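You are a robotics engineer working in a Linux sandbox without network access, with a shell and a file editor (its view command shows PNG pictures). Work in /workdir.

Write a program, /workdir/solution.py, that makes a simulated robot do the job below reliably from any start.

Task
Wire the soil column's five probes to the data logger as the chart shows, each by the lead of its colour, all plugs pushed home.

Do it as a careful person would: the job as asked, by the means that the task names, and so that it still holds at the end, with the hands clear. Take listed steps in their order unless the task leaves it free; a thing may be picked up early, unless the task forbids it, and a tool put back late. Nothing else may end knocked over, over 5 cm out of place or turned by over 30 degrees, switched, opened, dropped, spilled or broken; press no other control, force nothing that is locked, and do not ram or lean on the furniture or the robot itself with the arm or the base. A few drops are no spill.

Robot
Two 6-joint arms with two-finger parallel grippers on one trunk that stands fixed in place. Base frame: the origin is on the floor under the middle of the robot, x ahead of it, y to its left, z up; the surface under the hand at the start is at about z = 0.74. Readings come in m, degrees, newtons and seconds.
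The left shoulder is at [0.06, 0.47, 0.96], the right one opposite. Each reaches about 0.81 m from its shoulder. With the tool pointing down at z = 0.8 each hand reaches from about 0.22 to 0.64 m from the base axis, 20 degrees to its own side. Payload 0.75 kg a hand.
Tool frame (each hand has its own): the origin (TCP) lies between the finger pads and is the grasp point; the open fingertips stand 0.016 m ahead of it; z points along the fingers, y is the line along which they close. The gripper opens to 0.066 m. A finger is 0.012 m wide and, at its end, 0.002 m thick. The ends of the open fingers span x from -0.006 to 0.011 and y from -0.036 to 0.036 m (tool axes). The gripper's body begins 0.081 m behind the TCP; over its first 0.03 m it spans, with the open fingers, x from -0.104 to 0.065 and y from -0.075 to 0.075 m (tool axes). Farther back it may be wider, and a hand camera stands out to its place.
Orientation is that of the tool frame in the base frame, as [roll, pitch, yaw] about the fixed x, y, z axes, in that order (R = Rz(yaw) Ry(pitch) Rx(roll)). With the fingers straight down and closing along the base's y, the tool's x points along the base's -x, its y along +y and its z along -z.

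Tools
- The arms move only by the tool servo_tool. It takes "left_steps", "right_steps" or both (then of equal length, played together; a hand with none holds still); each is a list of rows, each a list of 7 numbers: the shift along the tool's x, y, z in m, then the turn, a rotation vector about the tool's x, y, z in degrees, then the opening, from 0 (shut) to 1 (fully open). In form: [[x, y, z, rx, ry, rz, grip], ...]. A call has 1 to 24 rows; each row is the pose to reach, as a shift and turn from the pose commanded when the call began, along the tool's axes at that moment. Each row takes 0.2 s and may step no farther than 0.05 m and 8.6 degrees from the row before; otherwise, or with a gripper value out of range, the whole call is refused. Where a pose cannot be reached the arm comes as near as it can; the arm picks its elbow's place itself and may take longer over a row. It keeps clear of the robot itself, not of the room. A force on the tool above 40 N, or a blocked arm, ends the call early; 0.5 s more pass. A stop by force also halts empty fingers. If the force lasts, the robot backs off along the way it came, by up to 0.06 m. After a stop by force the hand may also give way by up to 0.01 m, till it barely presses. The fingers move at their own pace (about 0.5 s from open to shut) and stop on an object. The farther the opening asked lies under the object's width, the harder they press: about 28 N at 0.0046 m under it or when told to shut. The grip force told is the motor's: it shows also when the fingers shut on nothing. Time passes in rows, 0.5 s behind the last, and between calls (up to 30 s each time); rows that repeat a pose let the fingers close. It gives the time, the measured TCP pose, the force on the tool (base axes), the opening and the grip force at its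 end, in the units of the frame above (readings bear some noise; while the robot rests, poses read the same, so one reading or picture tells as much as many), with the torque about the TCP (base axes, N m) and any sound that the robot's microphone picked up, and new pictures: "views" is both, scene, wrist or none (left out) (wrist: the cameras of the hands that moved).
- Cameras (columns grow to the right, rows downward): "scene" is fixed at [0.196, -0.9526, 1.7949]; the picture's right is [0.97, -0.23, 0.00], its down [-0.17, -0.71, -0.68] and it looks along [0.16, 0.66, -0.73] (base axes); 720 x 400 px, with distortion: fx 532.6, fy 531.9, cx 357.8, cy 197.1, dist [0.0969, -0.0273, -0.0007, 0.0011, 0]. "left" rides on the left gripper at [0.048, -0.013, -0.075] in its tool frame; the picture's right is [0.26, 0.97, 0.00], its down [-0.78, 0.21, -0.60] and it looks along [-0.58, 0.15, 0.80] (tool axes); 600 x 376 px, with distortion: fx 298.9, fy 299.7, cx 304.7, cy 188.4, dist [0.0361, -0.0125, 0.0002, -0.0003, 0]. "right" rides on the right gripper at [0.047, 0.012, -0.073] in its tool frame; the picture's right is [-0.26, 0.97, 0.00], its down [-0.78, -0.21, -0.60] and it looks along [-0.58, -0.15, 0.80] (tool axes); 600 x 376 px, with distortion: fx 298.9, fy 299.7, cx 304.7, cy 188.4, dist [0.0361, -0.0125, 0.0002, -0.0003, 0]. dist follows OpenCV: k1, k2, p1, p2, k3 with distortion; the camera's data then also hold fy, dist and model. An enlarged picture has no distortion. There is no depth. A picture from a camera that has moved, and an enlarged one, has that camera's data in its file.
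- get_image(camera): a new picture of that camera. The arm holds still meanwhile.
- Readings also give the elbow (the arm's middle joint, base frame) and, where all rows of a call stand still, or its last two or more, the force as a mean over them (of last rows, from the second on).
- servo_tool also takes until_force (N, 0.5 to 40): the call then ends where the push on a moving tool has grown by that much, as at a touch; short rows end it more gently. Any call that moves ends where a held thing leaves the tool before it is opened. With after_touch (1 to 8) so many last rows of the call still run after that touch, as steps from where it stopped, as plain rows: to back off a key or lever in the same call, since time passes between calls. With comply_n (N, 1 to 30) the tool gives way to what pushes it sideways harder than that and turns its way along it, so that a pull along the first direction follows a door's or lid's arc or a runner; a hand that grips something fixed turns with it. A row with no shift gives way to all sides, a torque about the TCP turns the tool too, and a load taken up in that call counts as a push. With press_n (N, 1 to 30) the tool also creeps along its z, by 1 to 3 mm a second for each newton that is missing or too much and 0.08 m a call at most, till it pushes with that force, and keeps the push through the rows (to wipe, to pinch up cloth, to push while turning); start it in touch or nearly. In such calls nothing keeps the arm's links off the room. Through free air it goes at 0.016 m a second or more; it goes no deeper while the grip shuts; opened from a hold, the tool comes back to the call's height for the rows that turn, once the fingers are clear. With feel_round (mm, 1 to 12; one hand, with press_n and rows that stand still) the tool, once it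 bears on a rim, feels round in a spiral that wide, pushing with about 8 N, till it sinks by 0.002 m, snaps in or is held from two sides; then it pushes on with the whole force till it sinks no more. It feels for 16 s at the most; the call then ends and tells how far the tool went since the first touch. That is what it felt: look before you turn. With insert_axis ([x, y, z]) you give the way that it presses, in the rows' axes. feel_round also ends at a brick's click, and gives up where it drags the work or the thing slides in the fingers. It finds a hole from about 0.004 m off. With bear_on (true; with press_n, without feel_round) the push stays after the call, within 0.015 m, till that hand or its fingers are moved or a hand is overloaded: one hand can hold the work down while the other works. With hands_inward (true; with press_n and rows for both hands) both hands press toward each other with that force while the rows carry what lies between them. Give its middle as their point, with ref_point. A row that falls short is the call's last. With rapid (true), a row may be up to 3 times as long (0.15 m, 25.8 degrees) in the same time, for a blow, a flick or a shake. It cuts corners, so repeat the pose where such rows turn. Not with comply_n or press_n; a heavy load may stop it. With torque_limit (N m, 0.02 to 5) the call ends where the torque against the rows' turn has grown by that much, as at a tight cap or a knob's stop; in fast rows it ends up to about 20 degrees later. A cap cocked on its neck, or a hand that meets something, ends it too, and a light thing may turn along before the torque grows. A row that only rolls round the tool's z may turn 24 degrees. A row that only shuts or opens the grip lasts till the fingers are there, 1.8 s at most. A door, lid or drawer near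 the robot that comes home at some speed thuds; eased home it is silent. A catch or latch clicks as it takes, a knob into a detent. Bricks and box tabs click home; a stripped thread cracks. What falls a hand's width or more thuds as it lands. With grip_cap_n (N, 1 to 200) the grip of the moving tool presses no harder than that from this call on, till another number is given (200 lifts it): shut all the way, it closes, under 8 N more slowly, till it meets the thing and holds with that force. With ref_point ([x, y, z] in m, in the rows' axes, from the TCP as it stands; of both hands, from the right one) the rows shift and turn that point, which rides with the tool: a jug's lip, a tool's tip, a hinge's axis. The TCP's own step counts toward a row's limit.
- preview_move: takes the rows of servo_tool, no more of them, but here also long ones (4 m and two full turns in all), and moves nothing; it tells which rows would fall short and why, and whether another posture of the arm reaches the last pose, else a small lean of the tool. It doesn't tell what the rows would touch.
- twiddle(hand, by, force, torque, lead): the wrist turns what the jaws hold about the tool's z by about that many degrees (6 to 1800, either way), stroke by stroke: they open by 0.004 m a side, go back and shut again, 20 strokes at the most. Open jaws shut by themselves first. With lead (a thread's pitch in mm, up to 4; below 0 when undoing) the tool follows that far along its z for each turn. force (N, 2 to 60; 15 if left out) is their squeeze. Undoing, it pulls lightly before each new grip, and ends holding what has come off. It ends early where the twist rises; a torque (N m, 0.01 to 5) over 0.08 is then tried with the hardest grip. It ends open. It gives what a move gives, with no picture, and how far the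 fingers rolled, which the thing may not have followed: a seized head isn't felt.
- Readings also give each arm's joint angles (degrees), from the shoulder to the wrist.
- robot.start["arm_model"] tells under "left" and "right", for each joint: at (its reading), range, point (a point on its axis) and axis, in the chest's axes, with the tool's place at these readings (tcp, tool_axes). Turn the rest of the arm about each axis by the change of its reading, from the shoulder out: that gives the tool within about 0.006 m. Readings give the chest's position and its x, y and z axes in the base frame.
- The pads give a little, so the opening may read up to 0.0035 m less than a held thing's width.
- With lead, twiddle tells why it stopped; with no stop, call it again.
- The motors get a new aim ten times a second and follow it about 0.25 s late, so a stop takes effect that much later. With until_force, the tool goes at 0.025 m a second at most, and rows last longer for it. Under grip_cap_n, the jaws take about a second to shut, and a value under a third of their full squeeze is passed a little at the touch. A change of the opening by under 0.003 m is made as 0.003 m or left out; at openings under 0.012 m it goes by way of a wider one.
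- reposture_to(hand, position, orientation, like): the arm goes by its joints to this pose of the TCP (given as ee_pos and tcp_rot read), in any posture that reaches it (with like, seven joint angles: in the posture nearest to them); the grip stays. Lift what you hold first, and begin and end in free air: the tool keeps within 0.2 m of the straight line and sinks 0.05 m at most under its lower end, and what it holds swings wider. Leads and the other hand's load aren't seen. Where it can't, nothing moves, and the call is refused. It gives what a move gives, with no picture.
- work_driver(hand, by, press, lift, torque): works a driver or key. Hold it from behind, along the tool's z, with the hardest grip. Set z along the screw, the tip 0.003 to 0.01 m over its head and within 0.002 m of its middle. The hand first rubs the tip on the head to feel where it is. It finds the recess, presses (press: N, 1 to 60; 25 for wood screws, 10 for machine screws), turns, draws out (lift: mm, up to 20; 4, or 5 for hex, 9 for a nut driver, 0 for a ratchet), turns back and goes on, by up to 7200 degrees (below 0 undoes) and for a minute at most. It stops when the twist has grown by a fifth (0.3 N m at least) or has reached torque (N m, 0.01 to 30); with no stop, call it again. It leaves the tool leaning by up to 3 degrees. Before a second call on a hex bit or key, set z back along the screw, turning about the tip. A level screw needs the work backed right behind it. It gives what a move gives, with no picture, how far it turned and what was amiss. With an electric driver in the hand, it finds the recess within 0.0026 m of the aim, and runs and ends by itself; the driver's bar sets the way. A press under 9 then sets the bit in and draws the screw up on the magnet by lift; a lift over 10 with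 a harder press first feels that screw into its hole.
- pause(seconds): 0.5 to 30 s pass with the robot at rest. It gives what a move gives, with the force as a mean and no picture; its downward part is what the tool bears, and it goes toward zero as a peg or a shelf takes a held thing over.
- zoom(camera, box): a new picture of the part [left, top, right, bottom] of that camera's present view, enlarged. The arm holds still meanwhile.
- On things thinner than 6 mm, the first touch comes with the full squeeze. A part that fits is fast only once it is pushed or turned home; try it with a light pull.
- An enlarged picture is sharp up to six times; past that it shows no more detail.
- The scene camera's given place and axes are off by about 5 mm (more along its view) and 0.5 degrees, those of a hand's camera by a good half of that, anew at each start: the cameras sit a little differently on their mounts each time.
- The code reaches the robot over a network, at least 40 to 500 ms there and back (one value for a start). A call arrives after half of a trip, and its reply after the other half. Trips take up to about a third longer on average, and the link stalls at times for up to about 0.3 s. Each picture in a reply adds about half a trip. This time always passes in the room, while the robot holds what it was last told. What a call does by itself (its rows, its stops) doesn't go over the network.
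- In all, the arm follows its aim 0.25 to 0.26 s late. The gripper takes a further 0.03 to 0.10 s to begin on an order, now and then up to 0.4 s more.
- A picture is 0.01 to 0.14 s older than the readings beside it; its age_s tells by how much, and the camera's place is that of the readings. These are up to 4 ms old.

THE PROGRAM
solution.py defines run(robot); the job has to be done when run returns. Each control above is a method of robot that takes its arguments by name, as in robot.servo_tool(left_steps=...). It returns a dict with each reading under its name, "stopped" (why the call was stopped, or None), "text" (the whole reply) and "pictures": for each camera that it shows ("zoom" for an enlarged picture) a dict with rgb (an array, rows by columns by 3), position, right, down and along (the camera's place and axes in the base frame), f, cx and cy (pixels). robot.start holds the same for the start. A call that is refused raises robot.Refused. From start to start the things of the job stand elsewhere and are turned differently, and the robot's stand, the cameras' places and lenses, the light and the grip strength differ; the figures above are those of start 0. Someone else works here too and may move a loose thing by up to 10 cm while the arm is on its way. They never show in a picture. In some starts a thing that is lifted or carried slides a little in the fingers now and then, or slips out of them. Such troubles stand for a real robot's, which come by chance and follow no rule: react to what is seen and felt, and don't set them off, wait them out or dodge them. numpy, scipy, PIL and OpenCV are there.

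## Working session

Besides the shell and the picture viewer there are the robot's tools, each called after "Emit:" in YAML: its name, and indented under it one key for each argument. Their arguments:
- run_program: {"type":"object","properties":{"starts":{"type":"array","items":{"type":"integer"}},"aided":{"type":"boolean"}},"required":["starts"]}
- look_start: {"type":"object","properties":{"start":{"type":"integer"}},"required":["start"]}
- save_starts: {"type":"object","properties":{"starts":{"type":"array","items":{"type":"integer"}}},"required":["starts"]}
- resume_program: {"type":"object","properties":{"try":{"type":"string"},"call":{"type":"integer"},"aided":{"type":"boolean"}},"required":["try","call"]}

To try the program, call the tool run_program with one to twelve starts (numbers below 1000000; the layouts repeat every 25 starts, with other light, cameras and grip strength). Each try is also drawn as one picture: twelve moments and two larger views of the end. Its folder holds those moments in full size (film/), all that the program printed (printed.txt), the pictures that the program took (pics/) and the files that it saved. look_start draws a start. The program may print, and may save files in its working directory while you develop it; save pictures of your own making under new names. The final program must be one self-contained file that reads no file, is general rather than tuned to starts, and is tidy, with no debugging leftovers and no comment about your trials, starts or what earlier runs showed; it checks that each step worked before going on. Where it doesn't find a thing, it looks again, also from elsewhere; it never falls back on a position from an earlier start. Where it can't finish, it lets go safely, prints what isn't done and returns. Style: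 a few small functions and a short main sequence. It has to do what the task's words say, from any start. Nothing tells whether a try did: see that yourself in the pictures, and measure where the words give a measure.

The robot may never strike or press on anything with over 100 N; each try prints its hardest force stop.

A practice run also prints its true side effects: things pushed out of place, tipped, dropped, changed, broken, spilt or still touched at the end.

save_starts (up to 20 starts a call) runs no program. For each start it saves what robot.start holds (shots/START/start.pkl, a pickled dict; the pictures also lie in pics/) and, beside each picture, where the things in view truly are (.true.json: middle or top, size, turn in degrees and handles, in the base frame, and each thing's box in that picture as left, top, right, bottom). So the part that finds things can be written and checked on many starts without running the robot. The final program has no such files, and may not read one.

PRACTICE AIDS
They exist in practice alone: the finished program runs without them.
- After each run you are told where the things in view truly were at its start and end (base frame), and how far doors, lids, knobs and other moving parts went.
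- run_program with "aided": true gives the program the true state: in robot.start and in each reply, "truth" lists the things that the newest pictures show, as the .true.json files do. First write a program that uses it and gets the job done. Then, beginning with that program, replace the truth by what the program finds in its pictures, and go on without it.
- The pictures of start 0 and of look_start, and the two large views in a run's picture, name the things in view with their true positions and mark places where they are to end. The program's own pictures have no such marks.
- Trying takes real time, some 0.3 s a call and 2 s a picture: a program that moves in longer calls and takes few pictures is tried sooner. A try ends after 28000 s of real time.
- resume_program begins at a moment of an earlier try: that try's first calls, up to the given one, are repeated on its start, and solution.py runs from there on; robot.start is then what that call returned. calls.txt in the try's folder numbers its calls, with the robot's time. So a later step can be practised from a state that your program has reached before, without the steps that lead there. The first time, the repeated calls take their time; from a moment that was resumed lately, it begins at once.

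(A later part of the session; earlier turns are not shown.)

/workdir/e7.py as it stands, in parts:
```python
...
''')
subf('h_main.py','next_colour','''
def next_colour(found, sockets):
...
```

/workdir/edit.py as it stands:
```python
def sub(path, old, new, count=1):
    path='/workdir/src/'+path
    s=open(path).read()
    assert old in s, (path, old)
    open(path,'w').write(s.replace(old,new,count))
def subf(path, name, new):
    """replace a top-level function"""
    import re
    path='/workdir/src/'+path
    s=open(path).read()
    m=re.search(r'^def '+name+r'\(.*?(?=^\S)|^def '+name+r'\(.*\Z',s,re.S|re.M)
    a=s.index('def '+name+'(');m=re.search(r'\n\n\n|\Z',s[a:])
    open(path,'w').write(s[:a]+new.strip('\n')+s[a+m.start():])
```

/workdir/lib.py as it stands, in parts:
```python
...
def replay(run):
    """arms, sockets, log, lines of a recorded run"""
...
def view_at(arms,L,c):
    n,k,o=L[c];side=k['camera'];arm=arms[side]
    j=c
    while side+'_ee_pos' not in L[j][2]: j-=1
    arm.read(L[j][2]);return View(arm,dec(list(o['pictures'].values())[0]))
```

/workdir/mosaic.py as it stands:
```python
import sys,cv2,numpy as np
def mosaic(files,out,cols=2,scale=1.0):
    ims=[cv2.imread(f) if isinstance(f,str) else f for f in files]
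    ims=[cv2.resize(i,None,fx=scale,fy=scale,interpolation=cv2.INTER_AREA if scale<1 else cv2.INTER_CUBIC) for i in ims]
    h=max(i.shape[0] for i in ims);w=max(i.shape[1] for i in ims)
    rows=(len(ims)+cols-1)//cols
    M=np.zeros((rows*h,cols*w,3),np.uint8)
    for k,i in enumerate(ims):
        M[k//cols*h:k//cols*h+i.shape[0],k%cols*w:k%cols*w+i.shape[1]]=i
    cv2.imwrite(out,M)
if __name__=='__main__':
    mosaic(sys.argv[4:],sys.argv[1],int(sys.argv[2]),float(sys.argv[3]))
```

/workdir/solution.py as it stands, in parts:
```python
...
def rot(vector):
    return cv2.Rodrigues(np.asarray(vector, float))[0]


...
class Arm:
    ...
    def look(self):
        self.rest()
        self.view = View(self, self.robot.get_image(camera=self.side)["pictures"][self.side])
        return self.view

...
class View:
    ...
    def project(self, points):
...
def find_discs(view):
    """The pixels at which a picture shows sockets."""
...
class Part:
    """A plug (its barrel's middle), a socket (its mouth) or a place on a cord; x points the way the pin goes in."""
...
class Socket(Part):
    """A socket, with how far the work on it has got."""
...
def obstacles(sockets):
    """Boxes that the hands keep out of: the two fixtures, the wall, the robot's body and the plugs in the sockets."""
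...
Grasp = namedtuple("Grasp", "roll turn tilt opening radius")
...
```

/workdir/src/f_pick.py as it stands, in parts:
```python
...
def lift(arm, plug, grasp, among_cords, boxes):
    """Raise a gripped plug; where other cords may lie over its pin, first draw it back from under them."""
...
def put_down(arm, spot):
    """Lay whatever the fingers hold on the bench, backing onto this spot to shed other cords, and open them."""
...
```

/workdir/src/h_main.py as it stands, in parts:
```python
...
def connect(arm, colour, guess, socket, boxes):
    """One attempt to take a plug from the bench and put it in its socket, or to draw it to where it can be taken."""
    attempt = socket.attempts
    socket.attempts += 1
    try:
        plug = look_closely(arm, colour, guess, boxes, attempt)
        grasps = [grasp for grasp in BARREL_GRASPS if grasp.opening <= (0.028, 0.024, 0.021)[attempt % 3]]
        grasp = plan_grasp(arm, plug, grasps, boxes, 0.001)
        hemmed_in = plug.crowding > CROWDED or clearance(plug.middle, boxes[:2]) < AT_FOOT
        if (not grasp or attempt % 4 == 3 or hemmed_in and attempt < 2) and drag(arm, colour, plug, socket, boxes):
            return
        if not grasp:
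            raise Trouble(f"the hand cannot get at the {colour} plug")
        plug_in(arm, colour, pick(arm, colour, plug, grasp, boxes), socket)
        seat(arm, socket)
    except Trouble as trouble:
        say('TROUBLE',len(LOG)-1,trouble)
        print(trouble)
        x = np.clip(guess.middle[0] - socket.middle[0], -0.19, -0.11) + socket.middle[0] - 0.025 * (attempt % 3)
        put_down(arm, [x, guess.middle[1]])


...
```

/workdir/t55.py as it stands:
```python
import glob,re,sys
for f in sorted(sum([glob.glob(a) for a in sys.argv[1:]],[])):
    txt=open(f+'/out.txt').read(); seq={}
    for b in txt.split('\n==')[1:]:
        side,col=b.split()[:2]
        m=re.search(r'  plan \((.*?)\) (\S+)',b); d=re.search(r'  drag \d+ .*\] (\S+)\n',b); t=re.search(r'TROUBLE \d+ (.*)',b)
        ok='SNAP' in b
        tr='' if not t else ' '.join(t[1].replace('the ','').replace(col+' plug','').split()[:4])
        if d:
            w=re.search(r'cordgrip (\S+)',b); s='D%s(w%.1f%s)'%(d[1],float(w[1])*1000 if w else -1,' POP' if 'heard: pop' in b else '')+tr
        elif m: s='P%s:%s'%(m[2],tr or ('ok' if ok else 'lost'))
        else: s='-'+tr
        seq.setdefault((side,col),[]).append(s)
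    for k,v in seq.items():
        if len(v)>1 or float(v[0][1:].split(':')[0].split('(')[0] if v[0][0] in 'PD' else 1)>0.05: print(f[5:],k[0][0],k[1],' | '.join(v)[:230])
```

```bash
cd /workdir && python - <<'EOF'
from edit import *
sub('h_main.py','''        put_down(arm, [x, guess.middle[1]])''','''        put_down(arm, [x, arm.sign * max(arm.sign * guess.middle[1], 0.12)])''')
EOF
grep -B16 -A6 'TROUBLE.*out of reach' runs/028_start210/out.txt | cut -c1-170; grep -B9 'TROUBLE' runs/028_start206/out.txt | cut -c1-150; grep -B3 -A1 'stopped' runs/028_start208/out.txt | cut -c1-200; grep -n 'heard' runs/028_*/out.txt | grep -v 'snap' | cut -c10-200 | head -20
```

```text
  close 1139 [([0.428, -0.249, 0.746], -159, -0.01, 0.88)]
  plan (5, 0, 10, 0.021, 0.007) 0.0
   1141 r to [ 0.4278 -0.2383  0.867 ] err [-0.2 -0.2 -5. ] [-0.1  0.6  0.2] F [ 8.7  6.7 -0.9] w 0.0208 t 1291.0  []
   1142 r to [ 0.4302 -0.2444  0.7923] err [1.6 1.2 5.6] [ 0.  -0.5  0.1] F [2.2 1.6 2.9] w 0.0208 t 1292.6  []
  hover 1149 [ 0.4276 -0.2499  0.7449] -0.02 -158.9 0.89
   1150 r to [ 0.4297 -0.2461  0.7773] err [-0.4 -0.1  0.3] [ 0.2 -0.3  0. ] F [2.1 1.1 1.6] w 0.0208 t 1300.0  []
   1151 r to [ 0.43   -0.247   0.7663] err [-0.7 -1.7 -1.8] [0.1 0.1 0.4] F [-6.1 -4.2  2.2] w 0.0208 t 1300.7  []
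   1152 r to [ 0.4302 -0.2475  0.7604] err [ 1.9  0.5 -1. ] [ 0.2 -0.1  0. ] F [-6.8 -4.9  2.3] w 0.0208 t 1301.5  []
   1153 r to [ 0.4303 -0.2477  0.7579] err [ 2.5  0.4 -0.6] [ 0.1 -0.5 -0.1] F [1.9 0.7 2.1] w 0.0208 t 1302.3  []
  grip 0.0124 [-0.0039 -0.0002  0.0122] [-2.8 -2.8  5.2]
   1155 r to [ 0.4417 -0.2355  0.8415] err [-2.1 -1.1 -8.4] [-0.6  0.4  0.1] F [-0.3 -1.2 -4.7] w 0.0124 t 1304.8  []
   1156 r to [ 0.4524 -0.0825  0.845 ] err [  5.5 -73.6  -0.2] [ -9.8  29.4 119.5] F [-8.5 -9.  -0.7] w 0.0125 t 1310.0  []
   1157 r to [ 0.4524 -0.0825  0.845 ] err [ 1.3 -0.5  1.8] [-0.6 -0.2 -0.1] F [ -9.4 -11.1  -0.9] w 0.0125 t 1314.7  []
   held 1160 [-4.8 -0.5 13.6] tilt 2.0 yaw 1.0 0.66 
  roll 0
   1161 r to [ 0.4831 -0.052   0.8312] err [0.8 0.7 1.7] [ 0.1 -0.2 -0.1] F [-12.9 -12.1  -0.2] w 0.0124 t 1320.2  []
TROUBLE 1161 the place is out of reach
   1162 r to [ 0.3791 -0.249   0.85  ] err [ 0.9  2.4 -0.5] [ 0.4 -0.3 -0.1] F [ 6.8  6.8 -1.3] w 0.0125 t 1324.4  []
   1163 r to [ 0.3791 -0.249   0.785 ] err [2.4 1.2 2.8] [ 0.3 -0.9 -0.4] F [1.6 0.7 2.5] w 0.0125 t 1325.9  []
   1164 r to [ 0.3791 -0.249   0.77  ] err [1.5 0.1 1. ] [ 0.4 -0.2  0.4] F [0.9 1.5 2.2] w 0.0125 t 1326.7  []
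   1165 r to [ 0.3791 -0.249   0.764 ] err [ 0.6 -0.1 -1.3] [0.1 0.1 0.2] F [-4.3 -4.8  2.3] w 0.0125 t 1327.4  []
   1166 r to [ 0.3791 -0.249   0.7605] err [ 0.4  0.6 -1.6] [ 0.  -0.3  0. ] F [1.7 0.4 2.9] w 0.0125 t 1328.2  []
   1168 r to [ 0.3761 -0.2331  0.8162] err [-1.  -1.2 -5. ]  F [ 0.8  0.9 -3.6] w 0.0286 t 1330.7  []
  plan (0, 0, 15, 0.028, 0.007) 0.0
   473 r to [ 0.4817 -0.3446  0.8671] err [-1.7  0.1 -5.7] [-0.1  0.4 -0.2] F [ 6.8  3.5 -1.6] w 0.0281 t 559.7  []
   474 r to [ 0.4817 -0.3446  0.7921] err [ 1.5 -0.5  3.5] [ 0.1 -0.3 -0.3] F [1.4 0.4 3.1] w 0.0281 t 561.4  []
  hover 479 [ 0.4827 -0.3506  0.7441] -0.02 -81.4 0.83
   480 r to [ 0.4821 -0.3463  0.7754] err [-0.8 -0.4 -0.4] [0.1 0.  0.2] F [1.7 1.1 2.5] w 0.0281 t 566.9  []
   481 r to [ 0.4821 -0.3463  0.7644] err [0.2 0.5 0.3] [ 0.  -0.3  0. ] F [-4.3 -1.7  2.6] w 0.0281 t 567.7  []
   482 r to [ 0.4821 -0.3463  0.7584] err [ 1.2  0.5 -0.7] [-0.1 -0.4  0.3] F [-5.4 -1.6  3.3] w 0.0281 t 568.6  []
   483 r to [ 0.4821 -0.3463  0.7559] err [1.3 0.2 0.8] [ 0.  -0.3  0.1] F [-4.7 -1.6  2.7] w 0.0281 t 569.4  []
  grip 0.0163 [-0.0011 -0.0015  0.0129] [-4.7 -2.4  3.2]
TROUBLE 485 the fingers did not close on the yellow plug alone
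--
  plan (0, 0, 15, 0.024, 0.007) 0.01
   672 r to [ 0.4809 -0.3445  0.8666] err [ 0.2  0.9 -3. ] [ 0.3 -0.2 -0.4] F [ 8.8  4.9 -1.7] w 0.0236 t 791.4  []
   673 r to [ 0.4809 -0.3445  0.7916] err [1.8 0.3 3.6] [ 0.3 -0.8  0.4] F [1.1 1.  3.6] w 0.0236 t 793.0  []
  hover 675 [ 0.4819 -0.3501  0.7441] -0.01 -82.5 0.83
   676 r to [ 0.4813 -0.3457  0.7753] err [ 0.8  1.5 -1.4] [ 0.2 -0.5  0.2] F [-6.4 -2.7  2.5] w 0.0236 t 795.2  []
   677 r to [ 0.4813 -0.3457  0.7643] err [ 2.   1.1 -0.4] [ 0.4 -0.5  0.1] F [-5.5 -3.1  4.2] w 0.0236 t 796.0  []
   678 r to [ 0.4813 -0.3457  0.7583] err [ 1.7  0.4 -0.4] [ 0.2 -0.5 -0. ] F [ 0.4 -0.4  2.9] w 0.0236 t 796.8  []
   679 r to [ 0.4813 -0.3457  0.7558] err [-0.1 -0.4 -1. ] [0.  0.1 0.4] F [-3.1 -2.6  4.5] w 0.0232 t 797.7  []
  grip 0.0163 [-0.0014  0.0005  0.0113] [-2.3 -1.5  7.3]
TROUBLE 681 the fingers did not close on the yellow plug alone
start205/out.txt:575:   1236 r to [ 0.4061 -0.3044  0.845 ] err [ 40.7 144.   -4.3] [ 9.7 -6.6 -3.9] F [1.5 1.3 0.7] w 0.0 t 1457.1  ['heard: pop, thud']
```

```bash
cd /workdir && cp -r src src_bak_e7 && cat src/*.py > solution.py && python - <<'EOF'
from lib import *
import lib
lib.say=lambda *a:None
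# disc detection regression on first survey pictures, and a dry run of lift
for run in sorted(glob.glob('runs/028_*')):
    if '216' in run: continue
    arms,socks,L,lines=replay(run);n=[]
    for c in [c for c in range(125) if L[c][0]=='get_image'][:22]:
        v=view_at(arms,L,c);d=find_discs(v)
        allS=np.array([s.middle for r in socks.values() for s in r.values()])
        e=np.linalg.norm(v.project(allS)[None]-d[:,None],axis=2).min(1) if len(d) else np.zeros(0)
        n.append((int((e<25).sum()),int((e>=25).sum())))
    print(run[14:],np.sum(n,0))
arm=arms['left'];moves=[];arm.move=lambda p,a:moves.append(p)
S={arms[s]:{k:Socket(p.middle,p.axes) for k,p in socks[s].items()} for s in arms}
lift(arm,Part(np.array([0.405,0.2136,0.7472]),rot([0,0,np.radians(108)])),Grasp(0,0,15,0.024,0.007),True,obstacles(S));print(moves)
EOF
```

```text
200 [79  0]
201 [73  0]
202 [82  5]
203 [82  2]
205 [78  1]
206 [78  1]
207 [69  0]
208 [82  2]
210 [84  1]
214 [81  0]
217 [79  0]
[array([0.4188, 0.1712, 0.7724]), array([0.4188, 0.1712, 0.8434])]
```

Emit:
run_program:
  starts: [216,205,218,222,223,228,229,232,234,236,237,244]

```text
start 216: the program ran to its end; ended at 2166 s after 1570 calls; force stops 1, the hardest at 40 N; side effects: none; picture: runs/029_start216/film.png
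truly, at the start (base frame, m): red lead middle [0.482, -0.112, 0.743]; red plug middle [0.494, 0.253, 0.747], turned 30.0 degrees; red plug middle [0.47, -0.477, 0.747], turned 0.0 degrees; yellow lead middle [0.518, 0.046, 0.743]; yellow plug middle [0.528, 0.411, 0.747], turned 1.0 degrees; yellow plug middle [0.509, -0.319, 0.747], turned 21.0 degrees; green lead middle [0.31, 0.029, 0.743]; green plug middle [0.331, 0.393, 0.747], turned 176.0 degrees; green plug middle [0.291, -0.336, 0.747], turned 171.0 degrees; blue lead middle [0.452, 0.049, 0.744]; blue plug middle [0.415, 0.41, 0.747], turned 9.0 degrees; blue plug middle [0.56, -0.288, 0.747], turned -139.0 degrees; white lead middle [0.381, -0.056, 0.743]; white plug middle [0.389, 0.309, 0.747], turned 4.0 degrees; white plug middle [0.372, -0.421, 0.747], turned 178.0 degrees
truly, at the end (base frame, m): red lead middle [0.45, 0.05, 0.758]; red plug middle [0.577, 0.32, 0.795], turned -89.0 degrees; red plug middle [0.577, -0.195, 0.795], turned -92.0 degrees; yellow lead middle [0.504, -0.005, 0.763]; yellow plug middle [0.577, 0.25, 0.795], turned -90.0 degrees; yellow plug middle [0.577, -0.15, 0.795], turned -89.0 degrees; green lead middle [0.434, -0.05, 0.758]; green plug middle [0.577, 0.18, 0.795], turned -87.0 degrees; green plug middle [0.577, -0.285, 0.795], turned -91.0 degrees; blue lead middle [0.451, -0.081, 0.763]; blue plug middle [0.577, 0.11, 0.795], turned -89.0 degrees; blue plug middle [0.577, -0.33, 0.795], turned -91.0 degrees; white lead middle [0.405, -0.086, 0.759]; white plug middle [0.577, 0.04, 0.795], turned -89.0 degrees; white plug middle [0.577, -0.24, 0.795], turned 94.0 degrees
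the red plug does not show between the fingers
the white plug would not go in
the yellow plug sits badly in the fingers
another cord hangs on the yellow plug
the yellow plug sits badly in the fingers
the yellow plug does not show between the fingers
All ten plugs are home.

start 205: the program ran to its end; ended at 1301 s after 1112 calls; force stops 0; side effects: none; picture: runs/029_start205/film.png
truly, at the start (base frame, m): red lead middle [0.459, -0.079, 0.743]; red plug middle [0.511, 0.28, 0.747], turned 175.0 degrees; red plug middle [0.395, -0.437, 0.747], turned -9.0 degrees; yellow lead middle [0.4, -0.016, 0.743]; yellow plug middle [0.446, 0.342, 0.747], turned -6.0 degrees; yellow plug middle [0.356, -0.37, 0.747], turned 179.0 degrees; green lead middle [0.321, 0.11, 0.743]; green plug middle [0.31, 0.474, 0.747], turned -179.0 degrees; green plug middle [0.333, -0.255, 0.747], turned 172.0 degrees; blue lead middle [0.477, 0.118, 0.744]; blue plug middle [0.513, 0.478, 0.747], turned 179.0 degrees; blue plug middle [0.442, -0.232, 0.747], turned -28.0 degrees; white lead middle [0.394, 0.117, 0.743]; white plug middle [0.396, 0.478, 0.747], turned 1.0 degrees; white plug middle [0.402, -0.241, 0.747], turned 172.0 degrees
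truly, at the end (base frame, m): red lead middle [0.414, 0.112, 0.758]; red plug middle [0.527, 0.37, 0.795], turned 104.0 degrees; red plug middle [0.527, -0.145, 0.795], turned -91.0 degrees; yellow lead middle [0.41, 0.041, 0.759]; yellow plug middle [0.527, 0.3, 0.795], turned 84.0 degrees; yellow plug middle [0.527, -0.1, 0.795], turned -90.0 degrees; green lead middle [0.377, 0.005, 0.761]; green plug middle [0.527, 0.23, 0.795], turned -69.0 degrees; blue lead middle [0.408, -0.004, 0.762]; blue plug middle [0.527, 0.16, 0.795], turned -86.0 degrees; white lead middle [0.35, -0.042, 0.758]; white plug middle [0.527, 0.09, 0.795], turned -90.0 degrees
All ten plugs are home.

start 218: the program ran to its end; ended at 1259 s after 1049 calls; force stops 0; side effects: none; picture: runs/029_start218/film.png
truly, at the start (base frame, m): red lead middle [0.517, -0.066, 0.743]; red plug middle [0.485, 0.298, 0.747], turned 14.0 degrees; red plug middle [0.55, -0.43, 0.747], turned 6.0 degrees; yellow lead middle [0.553, 0.077, 0.743]; yellow plug middle [0.541, 0.442, 0.747], turned 4.0 degrees; yellow plug middle [0.565, -0.288, 0.747], turned 164.0 degrees; green lead middle [0.384, -0.005, 0.744]; green plug middle [0.325, 0.345, 0.747], turned 180.0 degrees; green plug middle [0.415, -0.361, 0.747], turned 2.0 degrees; blue lead middle [0.434, 0.064, 0.743]; blue plug middle [0.413, 0.428, 0.747], turned 23.0 degrees; blue plug middle [0.455, -0.301, 0.747], turned -177.0 degrees; white lead middle [0.356, 0.086, 0.743]; white plug middle [0.368, 0.438, 0.747], turned 1.0 degrees; white plug middle [0.368, -0.26, 0.747], turned -152.0 degrees
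truly, at the end (base frame, m): red lead middle [0.477, 0.089, 0.758]; red plug middle [0.577, -0.145, 0.795], turned -90.0 degrees; yellow lead middle [0.486, 0.069, 0.756]; yellow plug middle [0.577, -0.1, 0.795], turned -90.0 degrees; green lead middle [0.432, 0.006, 0.759]; green plug middle [0.576, 0.23, 0.795], turned 84.0 degrees; green plug middle [0.577, -0.235, 0.795], turned 92.0 degrees; blue lead middle [0.437, -0.025, 0.76]; blue plug middle [0.577, 0.16, 0.795], turned -89.0 degrees; blue plug middle [0.577, -0.28, 0.795], turned -91.0 degrees; white lead middle [0.433, 0.004, 0.758]; white plug middle [0.577, 0.09, 0.795], turned -90.0 degrees; white plug middle [0.577, -0.19, 0.795], turned 91.0 degrees
All ten plugs are home.

start 222: the program ran to its end; ended at 1399 s after 1070 calls; force stops 0; side effects: none; picture: runs/029_start222/film.png
truly, at the start (base frame, m): red lead middle [0.521, -0.016, 0.743]; red plug middle [0.543, 0.348, 0.747], turned 6.0 degrees; red plug middle [0.5, -0.381, 0.747], turned -2.0 degrees; yellow lead middle [0.45, 0.021, 0.743]; yellow plug middle [0.489, 0.384, 0.747], turned -2.0 degrees; yellow plug middle [0.416, -0.342, 0.747], turned 160.0 degrees; green lead middle [0.324, 0.155, 0.743]; green plug middle [0.366, 0.518, 0.747], turned 173.0 degrees; green plug middle [0.284, -0.207, 0.747], turned 166.0 degrees; blue lead middle [0.485, 0.138, 0.743]; blue plug middle [0.519, 0.502, 0.747], turned 23.0 degrees; blue plug middle [0.447, -0.225, 0.747], turned 174.0 degrees; white lead middle [0.346, 0.012, 0.743]; white plug middle [0.368, 0.376, 0.747], turned 1.0 degrees; white plug middle [0.321, -0.353, 0.747], turned 175.0 degrees
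truly, at the end (base frame, m): red lead middle [0.456, 0.15, 0.761]; red plug middle [0.577, 0.42, 0.795], turned -86.0 degrees; red plug middle [0.577, -0.095, 0.795], turned -89.0 degrees; yellow lead middle [0.431, 0.116, 0.758]; yellow plug middle [0.577, 0.35, 0.795], turned -87.0 degrees; yellow plug middle [0.577, -0.051, 0.795], turned -89.0 degrees; green lead middle [0.432, 0.069, 0.762]; green plug middle [0.577, 0.28, 0.795], turned 89.0 degrees; green plug middle [0.577, -0.185, 0.795], turned -90.0 degrees; blue lead middle [0.468, 0.045, 0.762]; blue plug middle [0.577, 0.21, 0.795], turned 90.0 degrees; blue plug middle [0.577, -0.23, 0.795], turned -90.0 degrees; white lead middle [0.405, 0.017, 0.759]; white plug middle [0.577, 0.14, 0.795], turned -90.0 degrees; white plug middle [0.577, -0.14, 0.795], turned -91.0 degrees
All ten plugs are home.

start 223: the program ran to its end; ended at 1449 s after 1036 calls; force stops 0; side effects: none; picture: runs/029_start223/film.png
truly, at the start (base frame, m): red lead middle [0.325, -0.054, 0.743]; red plug middle [0.334, 0.312, 0.747], turned 172.0 degrees; red plug middle [0.315, -0.42, 0.747], turned -3.0 degrees; yellow lead middle [0.496, -0.005, 0.743]; yellow plug middle [0.485, 0.36, 0.747], turned 3.0 degrees; yellow plug middle [0.506, -0.369, 0.747], turned 169.0 degrees; green lead middle [0.38, -0.028, 0.743]; green plug middle [0.436, 0.316, 0.747], turned -33.0 degrees; green plug middle [0.369, -0.391, 0.747], turned 170.0 degrees; blue lead middle [0.392, 0.124, 0.744]; blue plug middle [0.422, 0.474, 0.747], turned 156.0 degrees; blue plug middle [0.42, -0.225, 0.747], turned -14.0 degrees; white lead middle [0.301, 0.037, 0.743]; white plug middle [0.304, 0.401, 0.747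], turned 4.0 degrees; white plug middle [0.252, -0.32, 0.747], turned 159.0 degrees
truly, at the end (base frame, m): red lead middle [0.393, 0.105, 0.761]; red plug middle [0.527, 0.37, 0.795], turned -78.0 degrees; red plug middle [0.527, -0.145, 0.795], turned -94.0 degrees; yellow lead middle [0.394, 0.088, 0.757]; yellow plug middle [0.527, 0.3, 0.795], turned 87.0 degrees; yellow plug middle [0.527, -0.1, 0.795], turned 98.0 degrees; green lead middle [0.392, 0.01, 0.761]; green plug middle [0.527, 0.23, 0.795], turned -87.0 degrees; green plug middle [0.527, -0.235, 0.795], turned -91.0 degrees; blue lead middle [0.401, -0.011, 0.76]; blue plug middle [0.527, 0.16, 0.795], turned 89.0 degrees; blue plug middle [0.527, -0.28, 0.795], turned -91.0 degrees; white lead middle [0.36, -0.012, 0.76]; white plug middle [0.527, 0.09, 0.795], turned -89.0 degrees; white plug middle [0.527, -0.19, 0.795], turned -92.0 degrees
All ten plugs are home.

start 228: the program ran to its end; ended at 1088 s after 987 calls; force stops 0; side effects: none; picture: runs/029_start228/film.png
truly, at the start (base frame, m): red lead middle [0.529, 0.14, 0.743]; red plug middle [0.572, 0.5, 0.747], turned -6.0 degrees; red plug middle [0.487, -0.219, 0.747], turned -178.0 degrees; yellow lead middle [0.48, 0.042, 0.744]; yellow plug middle [0.535, 0.401, 0.747], turned 172.0 degrees; yellow plug middle [0.432, -0.319, 0.747], turned -8.0 degrees; green lead middle [0.372, 0.107, 0.743]; green plug middle [0.416, 0.469, 0.747], turned -6.0 degrees; green plug middle [0.263, -0.23, 0.747], turned 138.0 degrees; blue lead middle [0.502, 0.054, 0.744]; blue plug middle [0.457, 0.411, 0.747], turned -177.0 degrees; blue plug middle [0.56, -0.3, 0.747], turned 4.0 degrees; white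 lead middle [0.319, 0.024, 0.743]; white plug middle [0.286, 0.388, 0.747], turned 5.0 degrees; white plug middle [0.348, -0.34, 0.747], turned 179.0 degrees
truly, at the end (base frame, m): red lead middle [0.459, 0.108, 0.758]; red plug middle [0.577, 0.37, 0.795], turned -87.0 degrees; red plug middle [0.577, -0.145, 0.795], turned -91.0 degrees; yellow lead middle [0.463, 0.05, 0.759]; yellow plug middle [0.577, 0.3, 0.795], turned 88.0 degrees; yellow plug middle [0.577, -0.101, 0.795], turned -89.0 degrees; green lead middle [0.455, -0.022, 0.759]; green plug middle [0.577, 0.23, 0.795], turned -88.0 degrees; green plug middle [0.577, -0.235, 0.795], turned -90.0 degrees; blue lead middle [0.472, -0.008, 0.761]; blue plug middle [0.577, 0.16, 0.795], turned -92.0 degrees; blue plug middle [0.577, -0.28, 0.795], turned -89.0 degrees; white lead middle [0.398, -0.034, 0.761]; white plug middle [0.577, -0.19, 0.795], turned -92.0 degrees
All ten plugs are home.

start 229: the program ran to its end; ended at 2299 s after 1471 calls; force stops 1, the hardest at 40 N; side effects: none; picture: runs/029_start229/film.png
truly, at the start (base frame, m): red lead middle [0.491, 0.022, 0.743]; red plug middle [0.5, 0.379, 0.747], turned 1.0 degrees; red plug middle [0.487, -0.336, 0.747], turned -5.0 degrees; yellow lead middle [0.47, 0.081, 0.744]; yellow plug middle [0.508, 0.442, 0.747], turned 2.0 degrees; yellow plug middle [0.436, -0.281, 0.747], turned 175.0 degrees; green lead middle [0.259, 0.009, 0.743]; green plug middle [0.288, 0.373, 0.747], turned 175.0 degrees; green plug middle [0.231, -0.354, 0.747], turned 170.0 degrees; blue lead middle [0.408, 0.145, 0.743]; blue plug middle [0.423, 0.509, 0.747], turned 161.0 degrees; blue plug middle [0.392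, -0.22, 0.747], turned 177.0 degrees; white lead middle [0.356, 0.124, 0.743]; white plug middle [0.378, 0.488, 0.747], turned 1.0 degrees; white plug middle [0.333, -0.24, 0.747], turned 176.0 degrees
truly, at the end (base frame, m): red lead middle [0.41, 0.161, 0.759]; red plug middle [0.527, 0.42, 0.795], turned -89.0 degrees; red plug middle [0.527, -0.095, 0.795], turned -91.0 degrees; yellow lead middle [0.381, 0.156, 0.757]; yellow plug middle [0.526, 0.35, 0.795], turned -91.0 degrees; yellow plug middle [0.527, -0.05, 0.795], turned 90.0 degrees; green lead middle [0.401, 0.065, 0.762]; green plug middle [0.527, 0.28, 0.795], turned 88.0 degrees; green plug middle [0.527, -0.185, 0.795], turned -94.0 degrees; blue lead middle [0.426, 0.055, 0.765]; blue plug middle [0.527, 0.21, 0.795], turned -88.0 degrees; blue plug middle [0.527, -0.23, 0.795], turned -91.0 degrees; white lead middle [0.377, 0.039, 0.764]; white plug middle [0.527, 0.14, 0.795], turned -87.0 degrees; white plug middle [0.527, -0.14, 0.795], turned 92.0 degrees
another cord hangs on the red plug
the yellow plug sits badly in the fingers
All ten plugs are home.

start 232: the program ran to its end; ended at 1491 s after 1326 calls; force stops 2, the hardest at 40 N; side effects: none; picture: runs/029_start232/film.png
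truly, at the start (base frame, m): red lead middle [0.376, -0.093, 0.743]; red plug middle [0.359, 0.271, 0.747], turned 13.0 degrees; red plug middle [0.393, -0.458, 0.747], turned 4.0 degrees; yellow lead middle [0.449, 0.108, 0.743]; yellow plug middle [0.46, 0.47, 0.747], turned 2.0 degrees; yellow plug middle [0.444, -0.256, 0.747], turned 4.0 degrees; green lead middle [0.25, 0.011, 0.743]; green plug middle [0.274, 0.375, 0.747], turned 176.0 degrees; blue lead middle [0.464, 0.105, 0.744]; blue plug middle [0.529, 0.463, 0.747], turned 170.0 degrees; blue plug middle [0.399, -0.253, 0.747], turned -10.0 degrees; white lead middle [0.346, 0.002, 0.743]; white plug middle [0.315, 0.366, 0.747], turned 10.0 degrees; white plug middle [0.376, -0.362, 0.747], turned -176.0 degrees
truly, at the end (base frame, m): red lead middle [0.416, 0.08, 0.762]; red plug middle [0.527, 0.37, 0.795], turned -87.0 degrees; red plug middle [0.527, -0.145, 0.795], turned 94.0 degrees; yellow lead middle [0.445, 0.11, 0.757]; yellow plug middle [0.527, 0.3, 0.795], turned -66.0 degrees; yellow plug middle [0.527, -0.1, 0.795], turned -89.0 degrees; green lead middle [0.399, -0.023, 0.756]; green plug middle [0.527, 0.23, 0.795], turned 90.0 degrees; green plug middle [0.525, -0.235, 0.795], turned -91.0 degrees; blue lead middle [0.423, -0.015, 0.763]; blue plug middle [0.527, 0.16, 0.795], turned 100.0 degrees; blue plug middle [0.527, -0.28, 0.795], turned 39.0 degrees; white lead middle [0.365, -0.012, 0.757]; white plug middle [0.527, 0.09, 0.795], turned -90.0 degrees; white plug middle [0.527, -0.19, 0.795], turned -96.0 degrees
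the fingers did not close on the red plug alone
the fingers did not close on the red plug alone
the fingers did not close on the red plug alone
the right arm was stopped
the blue plug sits badly in the fingers
All ten plugs are home.

start 234: the program ran to its end; ended at 1421 s after 1074 calls; force stops 0; side effects: none; picture: runs/029_start234/film.png
truly, at the start (base frame, m): red lead middle [0.454, 0.02, 0.743]; red plug middle [0.436, 0.384, 0.747], turned 12.0 degrees; red plug middle [0.472, -0.345, 0.747], turned 4.0 degrees; yellow lead middle [0.518, 0.107, 0.743]; yellow plug middle [0.514, 0.472, 0.747], turned 2.0 degrees; yellow plug middle [0.523, -0.258, 0.747], turned 168.0 degrees; green lead middle [0.296, 0.059, 0.743]; green plug middle [0.303, 0.423, 0.747], turned 179.0 degrees; green plug middle [0.29, -0.306, 0.747], turned 173.0 degrees; blue lead middle [0.56, -0.012, 0.743]; blue plug middle [0.54, 0.352, 0.747], turned 166.0 degrees; blue plug middle [0.58, -0.377, 0.747], turned -178.0 degrees; white lead middle [0.383, 0.117, 0.743]; white plug middle [0.386, 0.482, 0.747], turned 4.0 degrees; white plug middle [0.379, -0.248, 0.747], turned 179.0 degrees
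truly, at the end (base frame, m): red lead middle [0.443, 0.156, 0.759]; red plug middle [0.577, 0.42, 0.795], turned -79.0 degrees; red plug middle [0.577, -0.095, 0.795], turned -90.0 degrees; yellow lead middle [0.45, 0.137, 0.759]; yellow plug middle [0.577, 0.35, 0.795], turned 85.0 degrees; yellow plug middle [0.577, -0.051, 0.795], turned -89.0 degrees; green lead middle [0.443, 0.052, 0.756]; green plug middle [0.577, 0.28, 0.795], turned 88.0 degrees; blue lead middle [0.434, -0.008, 0.757]; blue plug middle [0.577, 0.21, 0.795], turned 85.0 degrees; white lead middle [0.416, 0.045, 0.758]; white plug middle [0.577, 0.14, 0.795], turned -90.0 degrees; white plug middle [0.577, -0.14, 0.795], turned -90.0 degrees
the right arm was stopped
All ten plugs are home.

start 236: the program ran to its end; ended at 1733 s after 1497 calls; force stops 0; side effects: none; picture: runs/029_start236/film.png
truly, at the start (base frame, m): red lead middle [0.417, -0.098, 0.744]; red plug middle [0.488, 0.245, 0.747], turned -39.0 degrees; red plug middle [0.433, -0.46, 0.747], turned -177.0 degrees; yellow lead middle [0.513, -0.084, 0.743]; yellow plug middle [0.55, 0.278, 0.747], turned -4.0 degrees; yellow plug middle [0.489, -0.444, 0.747], turned 4.0 degrees; green lead middle [0.314, -0.036, 0.743]; green plug middle [0.298, 0.329, 0.747], turned -178.0 degrees; green plug middle [0.331, -0.401, 0.747], turned 177.0 degrees; blue lead middle [0.479, 0.026, 0.743]; blue plug middle [0.439, 0.38, 0.747], turned -173.0 degrees; blue plug middle [0.552, -0.32, 0.747], turned 15.0 degrees; white lead middle [0.416, 0.006, 0.743]; white plug middle [0.37, 0.367, 0.747], turned -174.0 degrees; white plug middle [0.456, -0.357, 0.747], turned -175.0 degrees
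truly, at the end (base frame, m): red lead middle [0.527, 0.088, 0.783]; red plug middle [0.577, 0.37, 0.795], turned -88.0 degrees; red plug middle [0.577, -0.145, 0.795], turned 90.0 degrees; yellow lead middle [0.496, 0.089, 0.771]; yellow plug middle [0.577, 0.3, 0.795], turned 89.0 degrees; yellow plug middle [0.577, -0.1, 0.795], turned -94.0 degrees; green lead middle [0.45, 0.008, 0.759]; green plug middle [0.577, 0.23, 0.795], turned 87.0 degrees; green plug middle [0.577, -0.235, 0.795], turned 89.0 degrees; blue lead middle [0.469, -0.005, 0.761]; blue plug middle [0.577, 0.16, 0.795], turned -90.0 degrees; blue plug middle [0.577, -0.28, 0.795], turned -90.0 degrees; white lead middle [0.449, -0.034, 0.763]; white plug middle [0.577, 0.09, 0.795], turned -90.0 degrees; white plug middle [0.577, -0.19, 0.795], turned -89.0 degrees
the red plug has to be gripped the other way round
the left hand finds no more plugs
the left hand finds no more plugs
Not plugged in: green at the probes

start 237: the program ran to its end; ended at 1197 s after 1087 calls; force stops 0; side effects: none; picture: runs/029_start237/film.png
truly, at the start (base frame, m): red lead middle [0.46, -0.105, 0.743]; red plug middle [0.436, 0.259, 0.747], turned 176.0 degrees; red plug middle [0.478, -0.47, 0.747], turned 4.0 degrees; yellow lead middle [0.521, 0.059, 0.743]; yellow plug middle [0.524, 0.42, 0.747], turned 3.0 degrees; yellow plug middle [0.419, -0.274, 0.747], turned 137.0 degrees; green lead middle [0.374, 0.108, 0.743]; green plug middle [0.422, 0.47, 0.747], turned 172.0 degrees; green plug middle [0.327, -0.254, 0.747], turned 167.0 degrees; blue lead middle [0.556, -0.114, 0.743]; blue plug middle [0.548, 0.248, 0.747], turned 99.0 degrees; blue plug middle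 [0.553, -0.476, 0.747], turned 178.0 degrees; white lead middle [0.432, -0.054, 0.744]; white plug middle [0.479, 0.301, 0.747], turned -178.0 degrees; white plug middle [0.364, -0.41, 0.747], turned 170.0 degrees
truly, at the end (base frame, m): red lead middle [0.477, 0.032, 0.758]; red plug middle [0.577, 0.32, 0.795], turned -86.0 degrees; red plug middle [0.577, -0.195, 0.795], turned -91.0 degrees; yellow lead middle [0.511, 0.022, 0.757]; yellow plug middle [0.576, 0.25, 0.795], turned 76.0 degrees; yellow plug middle [0.577, -0.15, 0.795], turned -90.0 degrees; green lead middle [0.449, -0.023, 0.76]; green plug middle [0.577, 0.18, 0.795], turned -88.0 degrees; green plug middle [0.577, -0.285, 0.795], turned -96.0 degrees; blue lead middle [0.503, -0.115, 0.758]; blue plug middle [0.577, 0.11, 0.795], turned -86.0 degrees; blue plug middle [0.577, -0.33, 0.795], turned -91.0 degrees; white lead middle [0.467, -0.117, 0.758]; white plug middle [0.577, 0.04, 0.795], turned -90.0 degrees; white plug middle [0.577, -0.24, 0.795], turned -90.0 degrees
All ten plugs are home.

start 244: the program ran to its end; ended at 1337 s after 1159 calls; force stops 0; side effects: none; picture: runs/029_start244/film.png
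truly, at the start (base frame, m): red lead middle [0.43, -0.018, 0.743]; red plug middle [0.404, 0.346, 0.747], turned 21.0 degrees; red plug middle [0.457, -0.382, 0.747], turned 5.0 degrees; yellow lead middle [0.53, 0.114, 0.743]; yellow plug middle [0.557, 0.476, 0.747], turned -6.0 degrees; yellow plug middle [0.497, -0.246, 0.747], turned 13.0 degrees; green lead middle [0.364, 0.165, 0.743]; green plug middle [0.395, 0.527, 0.747], turned 179.0 degrees; green plug middle [0.332, -0.197, 0.747], turned 91.0 degrees; blue lead middle [0.505, 0.175, 0.744]; blue plug middle [0.469, 0.525, 0.747], turned -167.0 degrees; blue plug middle [0.55, -0.15, 0.747], turned -26.0 degrees; white lead middle [0.369, 0.022, 0.744]; white plug middle [0.341, 0.383, 0.747], turned 5.0 degrees; white plug middle [0.373, -0.342, 0.747], turned 180.0 degrees
truly, at the end (base frame, m): red lead middle [0.452, 0.14, 0.759]; red plug middle [0.577, 0.42, 0.795], turned -86.0 degrees; red plug middle [0.577, -0.095, 0.795], turned -91.0 degrees; yellow lead middle [0.443, 0.11, 0.756]; yellow plug middle [0.577, 0.35, 0.795], turned -83.0 degrees; yellow plug middle [0.577, -0.05, 0.795], turned -90.0 degrees; green lead middle [0.436, 0.069, 0.761]; green plug middle [0.577, 0.28, 0.795], turned 89.0 degrees; green plug middle [0.577, -0.185, 0.795], turned -90.0 degrees; blue lead middle [0.459, 0.044, 0.762]; blue plug middle [0.577, 0.21, 0.795], turned -96.0 degrees; blue plug middle [0.577, -0.23, 0.795], turned 90.0 degrees; white lead middle [0.399, 0.01, 0.758]; white plug middle [0.577, 0.14, 0.795], turned -90.0 degrees; white plug middle [0.577, -0.14, 0.795], turned -90.0 degrees
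the blue plug sits badly in the fingers
All ten plugs are home.
```

```bash
cd /workdir; python t55.py 'runs/029_*' | cut -c1-260; grep -E '^==|seat|regrip|SNAP|entered|TROUBLE|heard: [^s]' runs/029_start232/out.txt | sed -n '/== right/,$p' | cut -c1-150
```

```text
029_start205 l blue D0.0(w2.6) | P0.0:ok
029_start205 l red D0.0(w1.8) | D0.06(w2.7) | P0.0:ok
029_start216 l red P0.0:does not show between | P0.0:ok
029_start216 l white P0.0:would not go in | P0.02:ok
029_start216 l yellow P0.0:sits badly in fingers | P0.0:another cord hangs on | P0.0:sits badly in fingers | D0.0(w2.0) | P0.0:ok
029_start216 r yellow P0.02:does not show between | D0.32(w1.7) | P0.05:ok
029_start218 r yellow D0.0(w0.0) | D0.0(w2.6) | P0.0:ok
029_start222 l red D0.0(w1.6) | D0.16(w1.8) | P0.03:ok
029_start223 r yellow D0.0(w2.3) | P0.0:ok
029_start228 l red D0.0(w2.2) | P0.0:ok
029_start228 r blue D0.0(w1.9) | P0.0:ok
029_start229 l red D0.2(w2.6) | P0.32:another cord hangs on | P0.0:ok
029_start229 r yellow P0.0:sits badly in fingers | P0.04:ok
029_start232 l blue D0.0(w2.2) | P0.0:ok
029_start232 r red P0.01:fingers did not close | P0.01:fingers did not close | P0.02:fingers did not close | D0.0(w1.9) | P0.0:ok
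029_start232 r blue D0.13(w6.7) | D0.14(w2.2) | P0.07:sits badly in fingers | D0.0(w2.2) | P0.14:ok
029_start234 r yellow D0.22(w2.2)right arm was stopped | D0.27(w2.9) | P0.0:ok
029_start236 l yellow D0.0(w2.2) | P0.01:ok
029_start236 r red P0.01:has to be gripped | D0.13(w-1.0) | P0.13:ok
029_start237 l blue D0.0(w1.8) | P0.16:ok
029_start237 r red P0.14:ok
029_start244 l yellow D0.0(w1.7) | P0.0:ok
029_start244 r blue P0.0:sits badly in fingers | P0.0:ok
== right yellow 517 [ 0.4428 -0.2567  0.7461] -95 1.0 {'red': 0.0, 'yellow': 0.0, 'green': 0.0, 'blue': 0.14, 'white': 0.0}
   push 570 14.0 [14.2  0.2  0.8] [-22.6  -7.8   2.4] None SNAP 
   seat 581 [ 0.  -0.2 -0.5 -0.2  0. ] 1.0
== right green 588 [ 0.2237 -0.3535  0.7454] -94 0.89 {'red': 0.0, 'green': 0.0, 'blue': 0.15, 'white': 0.0}
   push 642 12.0 [15.  -0.2  0.1] [-18.5  -5.5   2.5] None SNAP 
   seat 651 [ 0.5  0.  -0.2 -0.2  0. ] 0.99
== right white 657 [ 0.3822 -0.3704  0.746 ] -54 0.91 {'red': 0.0, 'blue': 0.15, 'white': 0.0}
  entered 0.7 [-2.2 -0.5]
   push 748 15.0 [13.7  0.1  0.1] [-21.5  -7.1   3.5] None SNAP 
   seat 759 [0.8 0.3 0.3 0.3 0.5] 1.0
== right red 766 [ 0.3798 -0.2908  0.746 ] -87 1.0 {'red': 0.0, 'blue': 0.16}
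TROUBLE 787 the fingers did not close on the red plug alone
== right red 795 [ 0.3779 -0.2901  0.7459] -86 1.0 {'red': 0.0, 'blue': 0.15}
TROUBLE 814 the fingers did not close on the red plug alone
== right blue 822 [ 0.3863 -0.2536  0.7461] -93 1.0 {'red': 0.0, 'blue': 0.16}
== right red 857 [ 0.3762 -0.2899  0.7458] -84 1.0 {'red': 0.0, 'blue': 0.13}
TROUBLE 873 the fingers did not close on the red plug alone
== right blue 881 [ 0.382  -0.2543  0.7466] -93 1.0 {'red': 0.0, 'blue': 0.16}
   seat 918 [ 0.  -0.2 -0.2 -0.2 -0.2] 1.0
   seat 924 [-0.5 -0.7 -0.7 -1.  -0.5] 1.0
   seat 930 [2.8 2.5 2.5 2.5 2.8] 1.0
  regrip 0.0126 2.5
   seat 960 [-0.5 -0.7 -0.7 -0.5 -0.2] 1.0
   seat 965 [ 0.  -0.5 -0.5 -0.5 -0.2] 1.0
   seat 969 [-0.5 -0.7 -0.7 -0.7 -0.5] 1.0
   seat 980 [] 0.79
   seat 988 [2.3 1.8 1.5 1.5 1.8] 0.99
   seat 995 [0.5 0.  0.  0.  0.3] 1.0
   seat 1002 [] 0.71
   seat 1007 [ 0.  -0.2 -0.2 -0.2  0. ] 1.0
== right blue 1024 [ 0.3356 -0.1998  0.7458] -43 0.94 {'red': 0.0, 'blue': 0.03}
TROUBLE 1046 the blue plug sits badly in the fingers
== right red 1059 [ 0.3565 -0.2696  0.7461] -69 1.0 {'red': 0.0, 'blue': 0.0}
== right blue 1094 [ 0.3011 -0.1995  0.7453] -53 1.0 {'red': 0.0, 'blue': 0.0}
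== right red 1127 [ 0.3735 -0.228   0.7463] -70 1.0 {'red': 0.0, 'blue': 0.09}
   push 1180 15.0 [13.1  0.1  0.6] [-17.5  -6.2   1.3] None SNAP 
   seat 1192 [0.8 0.5 0.3 0.3 0.5] 1.0
== right blue 1198 [ 0.3324 -0.0851  0.7467] -14 0.92 {'blue': 0.15}
   push 1249 15.0 [15.1  0.2 -0.8] [-17.7  -5.1  -0.9] None SNAP 
   seat 1263 [0.5 0.  0.  0.  0.3] 1.0
   seat 1273 [ 0.3 -0.2 -0.5 -0.5 -0.2] 1.0
   seat 1280 [-0.2 -0.7 -0.7 -0.7 -0.5] 1.0
   seat 1284 [ 0.  -0.5 -0.5 -0.5 -0.2] 1.0
   seat 1288 [-0.2 -0.5 -0.5 -0.5  0. ] 1.0
   seat 1292 [ 0.  -0.5 -0.5 -0.5 -0.2] 1.0
   seat 1301 [0.5 0.  0.  0.  0. ] 1.0
   seat 1309 [2.  1.8 1.5 1.5 1.8] 0.99
   seat 1314 [0.8 0.  0.  0.  0. ] 1.0
   seat 1321 [0.8 0.3 0.  0.3 0.3] 1.0
   seat 1324 [-0.5 -0.7 -0.7 -0.5 -0.2] 1.0
```

```bash
cd /workdir && grep -E '^==|seat|regrip|entered|TROUBLE|BROKE|drag|lift True|heard: [^s]' runs/029_start236/out.txt | cut -c1-170
```

```text
== left yellow 113 [0.5574 0.2846 0.7458] 85 1.0 {'red': 0.0, 'yellow': 0.0, 'green': 0.0, 'blue': 0.0, 'white': 0.0}
  drag 123 (10, 180, 10, 0.016, 0.0022) plug [0.5569 0.2837 0.7464] cord [0.5544 0.246  0.7422] spot [0.4774 0.1542 0.7464] 0.0
== left red 152 [0.4942 0.2521 0.7452] 49 0.95 {'red': 0.0, 'yellow': 0.1, 'green': 0.0, 'blue': 0.0, 'white': 0.0}
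   seat 222 [-0.2 -0.5 -0.7 -0.5 -0.2] 1.0
== left green 229 [0.3053 0.3326 0.745 ] 94 1.0 {'yellow': 0.0, 'green': 0.0, 'blue': 0.0, 'white': 0.0}
  entered 13.9 [ 0.3 -1. ]
   seat 296 [2.8 2.5 2.5 2.5 2.8] 1.0
  regrip 0.0125 2.5
   seat 317 [-0.7 -0.7 -0.7 -0.7 -0.2] 0.99
== left blue 323 [0.4454 0.3865 0.7451] 98 0.94 {'yellow': 0.11, 'blue': 0.0, 'white': 0.0}
   seat 392 [ 3.   0.  -0.5 -0.7 -0.7] 1.0
== left white 398 [0.3771 0.3721 0.7455] 100 0.91 {'yellow': 0.0, 'white': 0.0}
   seat 463 [3.5 0.5 0.  0.  0. ] 1.0
== left yellow 470 [0.4365 0.1816 0.7455] 141 0.94 {'yellow': 0.0}
  lift True 1
   seat 542 [-0.7 -1.  -1.  -1.  -0.7] 1.0
== right yellow 582 [ 0.5036 -0.2981  0.7457] -93 1.0 {'yellow': 0.0, 'blue': 0.0, 'white': 0.0, 'green': 0.0, 'red': 0.1}
   seat 647 [-0.7 -0.7 -0.7 -0.5  4.3] 1.0
== right blue 686 [ 0.5298 -0.2553  0.7459] -77 1.0 {'blue': 0.0, 'white': 0.0, 'green': 0.0, 'red': 0.11}
   seat 746 [-0.2 -0.5 -0.5 -0.5 -0.2] 1.0
== right white 788 [ 0.4465 -0.3607  0.7456] -88 0.89 {'white': 0.0, 'green': 0.0, 'red': 0.08}
   seat 848 [ 0.  -0.5 -0.5 -0.5  0. ] 1.0
== right green 883 [ 0.4061 -0.0963  0.7459] -102 1.0 {'green': 0.0, 'red': 0.07}
  lift True 1
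   seat 955 [ 0.  -0.5 -0.7 -0.7 -0.7] 0.99
== right red 995 [0.444 0.01  0.746] -132 0.95 {'red': 0.03}
  lift True 1
TROUBLE 1019 the red plug has to be gripped the other way round
== right red 1042 [ 0.4422 -0.1237  0.7458] 119 1.0 {'red': 0.11}
  drag 1048 (0, 180, 10, 0.016, 0.0022) plug [ 0.4421 -0.1194  0.7459] cord [ 0.497  -0.1062  0.7422] spot [ 0.3737 -0.1044  0.7459] 0.13
== right red 1079 [ 0.4402 -0.1244  0.7457] 114 1.0 {'red': 0.12}
  lift True 2
   seat 1148 [-0.7 -1.  -0.7 -0.5  3.3] 1.0
   seat 1159 [3.5 0.5 0.  0.  0. ] 1.0
   seat 1165 [ 3.8  0.  -0.2 -0.5 -0.2] 1.0
   seat 1170 [4.5] 0.95
  regrip 0.0125 4.5
   seat 1197 [] 0.87
   seat 1200 [-0.2 -0.5 -0.7 -0.5 -0.2] 1.0
   seat 1204 [-0.2 -0.5 -0.7 -0.5 -0.5] 1.0
   seat 1214 [-0.5 -0.7 -0.7 -0.7 -0.5] 1.0
   seat 1220 [ 0.  -0.2 -0.5 -0.5 -0.5] 0.99
   seat 1225 [-0.2 -0.5 -0.5 -0.5  0. ] 1.0
   seat 1230 [-0.7 -0.7 -0.7 -0.5  4.5] 1.0
   seat 1238 [-0.5 -0.5 -0.5 -0.2  4. ] 1.0
BROKE OFF 1300 the left hand finds no more plugs
   seat 1311 [ 3.5  0.  -0.2 -0.5 -0.2] 1.0
   seat 1317 [ 4.   0.3  0.  -0.2  0. ] 1.0
   seat 1325 [] 0.89
   seat 1328 [-0.5 -0.7 -1.  -0.7 -0.5] 1.0
   seat 1334 [-0.5 -0.7 -0.7 -0.5 -0.2] 1.0
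   seat 1344 [-0.2 -0.7 -0.7 -0.7 -0.5] 1.0
   seat 1352 [ 0.  -0.5 -0.7 -0.7 -0.5] 1.0
   seat 1356 [-0.2 -0.5 -0.5 -0.5  0. ] 1.0
   seat 1360 [-0.5 -0.5 -0.5 -0.2  0.5] 1.0
   seat 1368 [-0.5 -0.5 -0.5  0.   3.5] 1.0
BROKE OFF 1429 the left hand finds no more plugs
   seat 1439 [ 3.5  0.3 -0.2 -0.2 -0.2] 1.0
   seat 1443 [ 3.5  0.  -0.2 -0.5 -0.2] 1.0
   seat 1451 [] 0.89
   seat 1455 [-0.2 -0.5 -0.5 -0.5 -0.2] 1.0
   seat 1460 [-0.7 -1.  -1.  -0.7 -0.7] 1.0
   seat 1471 [-0.5 -0.5 -0.7 -0.7 -0.2] 1.0
   seat 1478 [ 0.3 -0.2 -0.5 -0.5 -0.2] 0.99
   seat 1482 [-0.5 -1.  -0.7 -1.  -0.5] 1.0
   seat 1487 [-0.5 -0.7 -0.5 -0.2  0.5] 1.0
   seat 1495 [ 0.   0.  -0.2  0.3  4.8] 1.0
```

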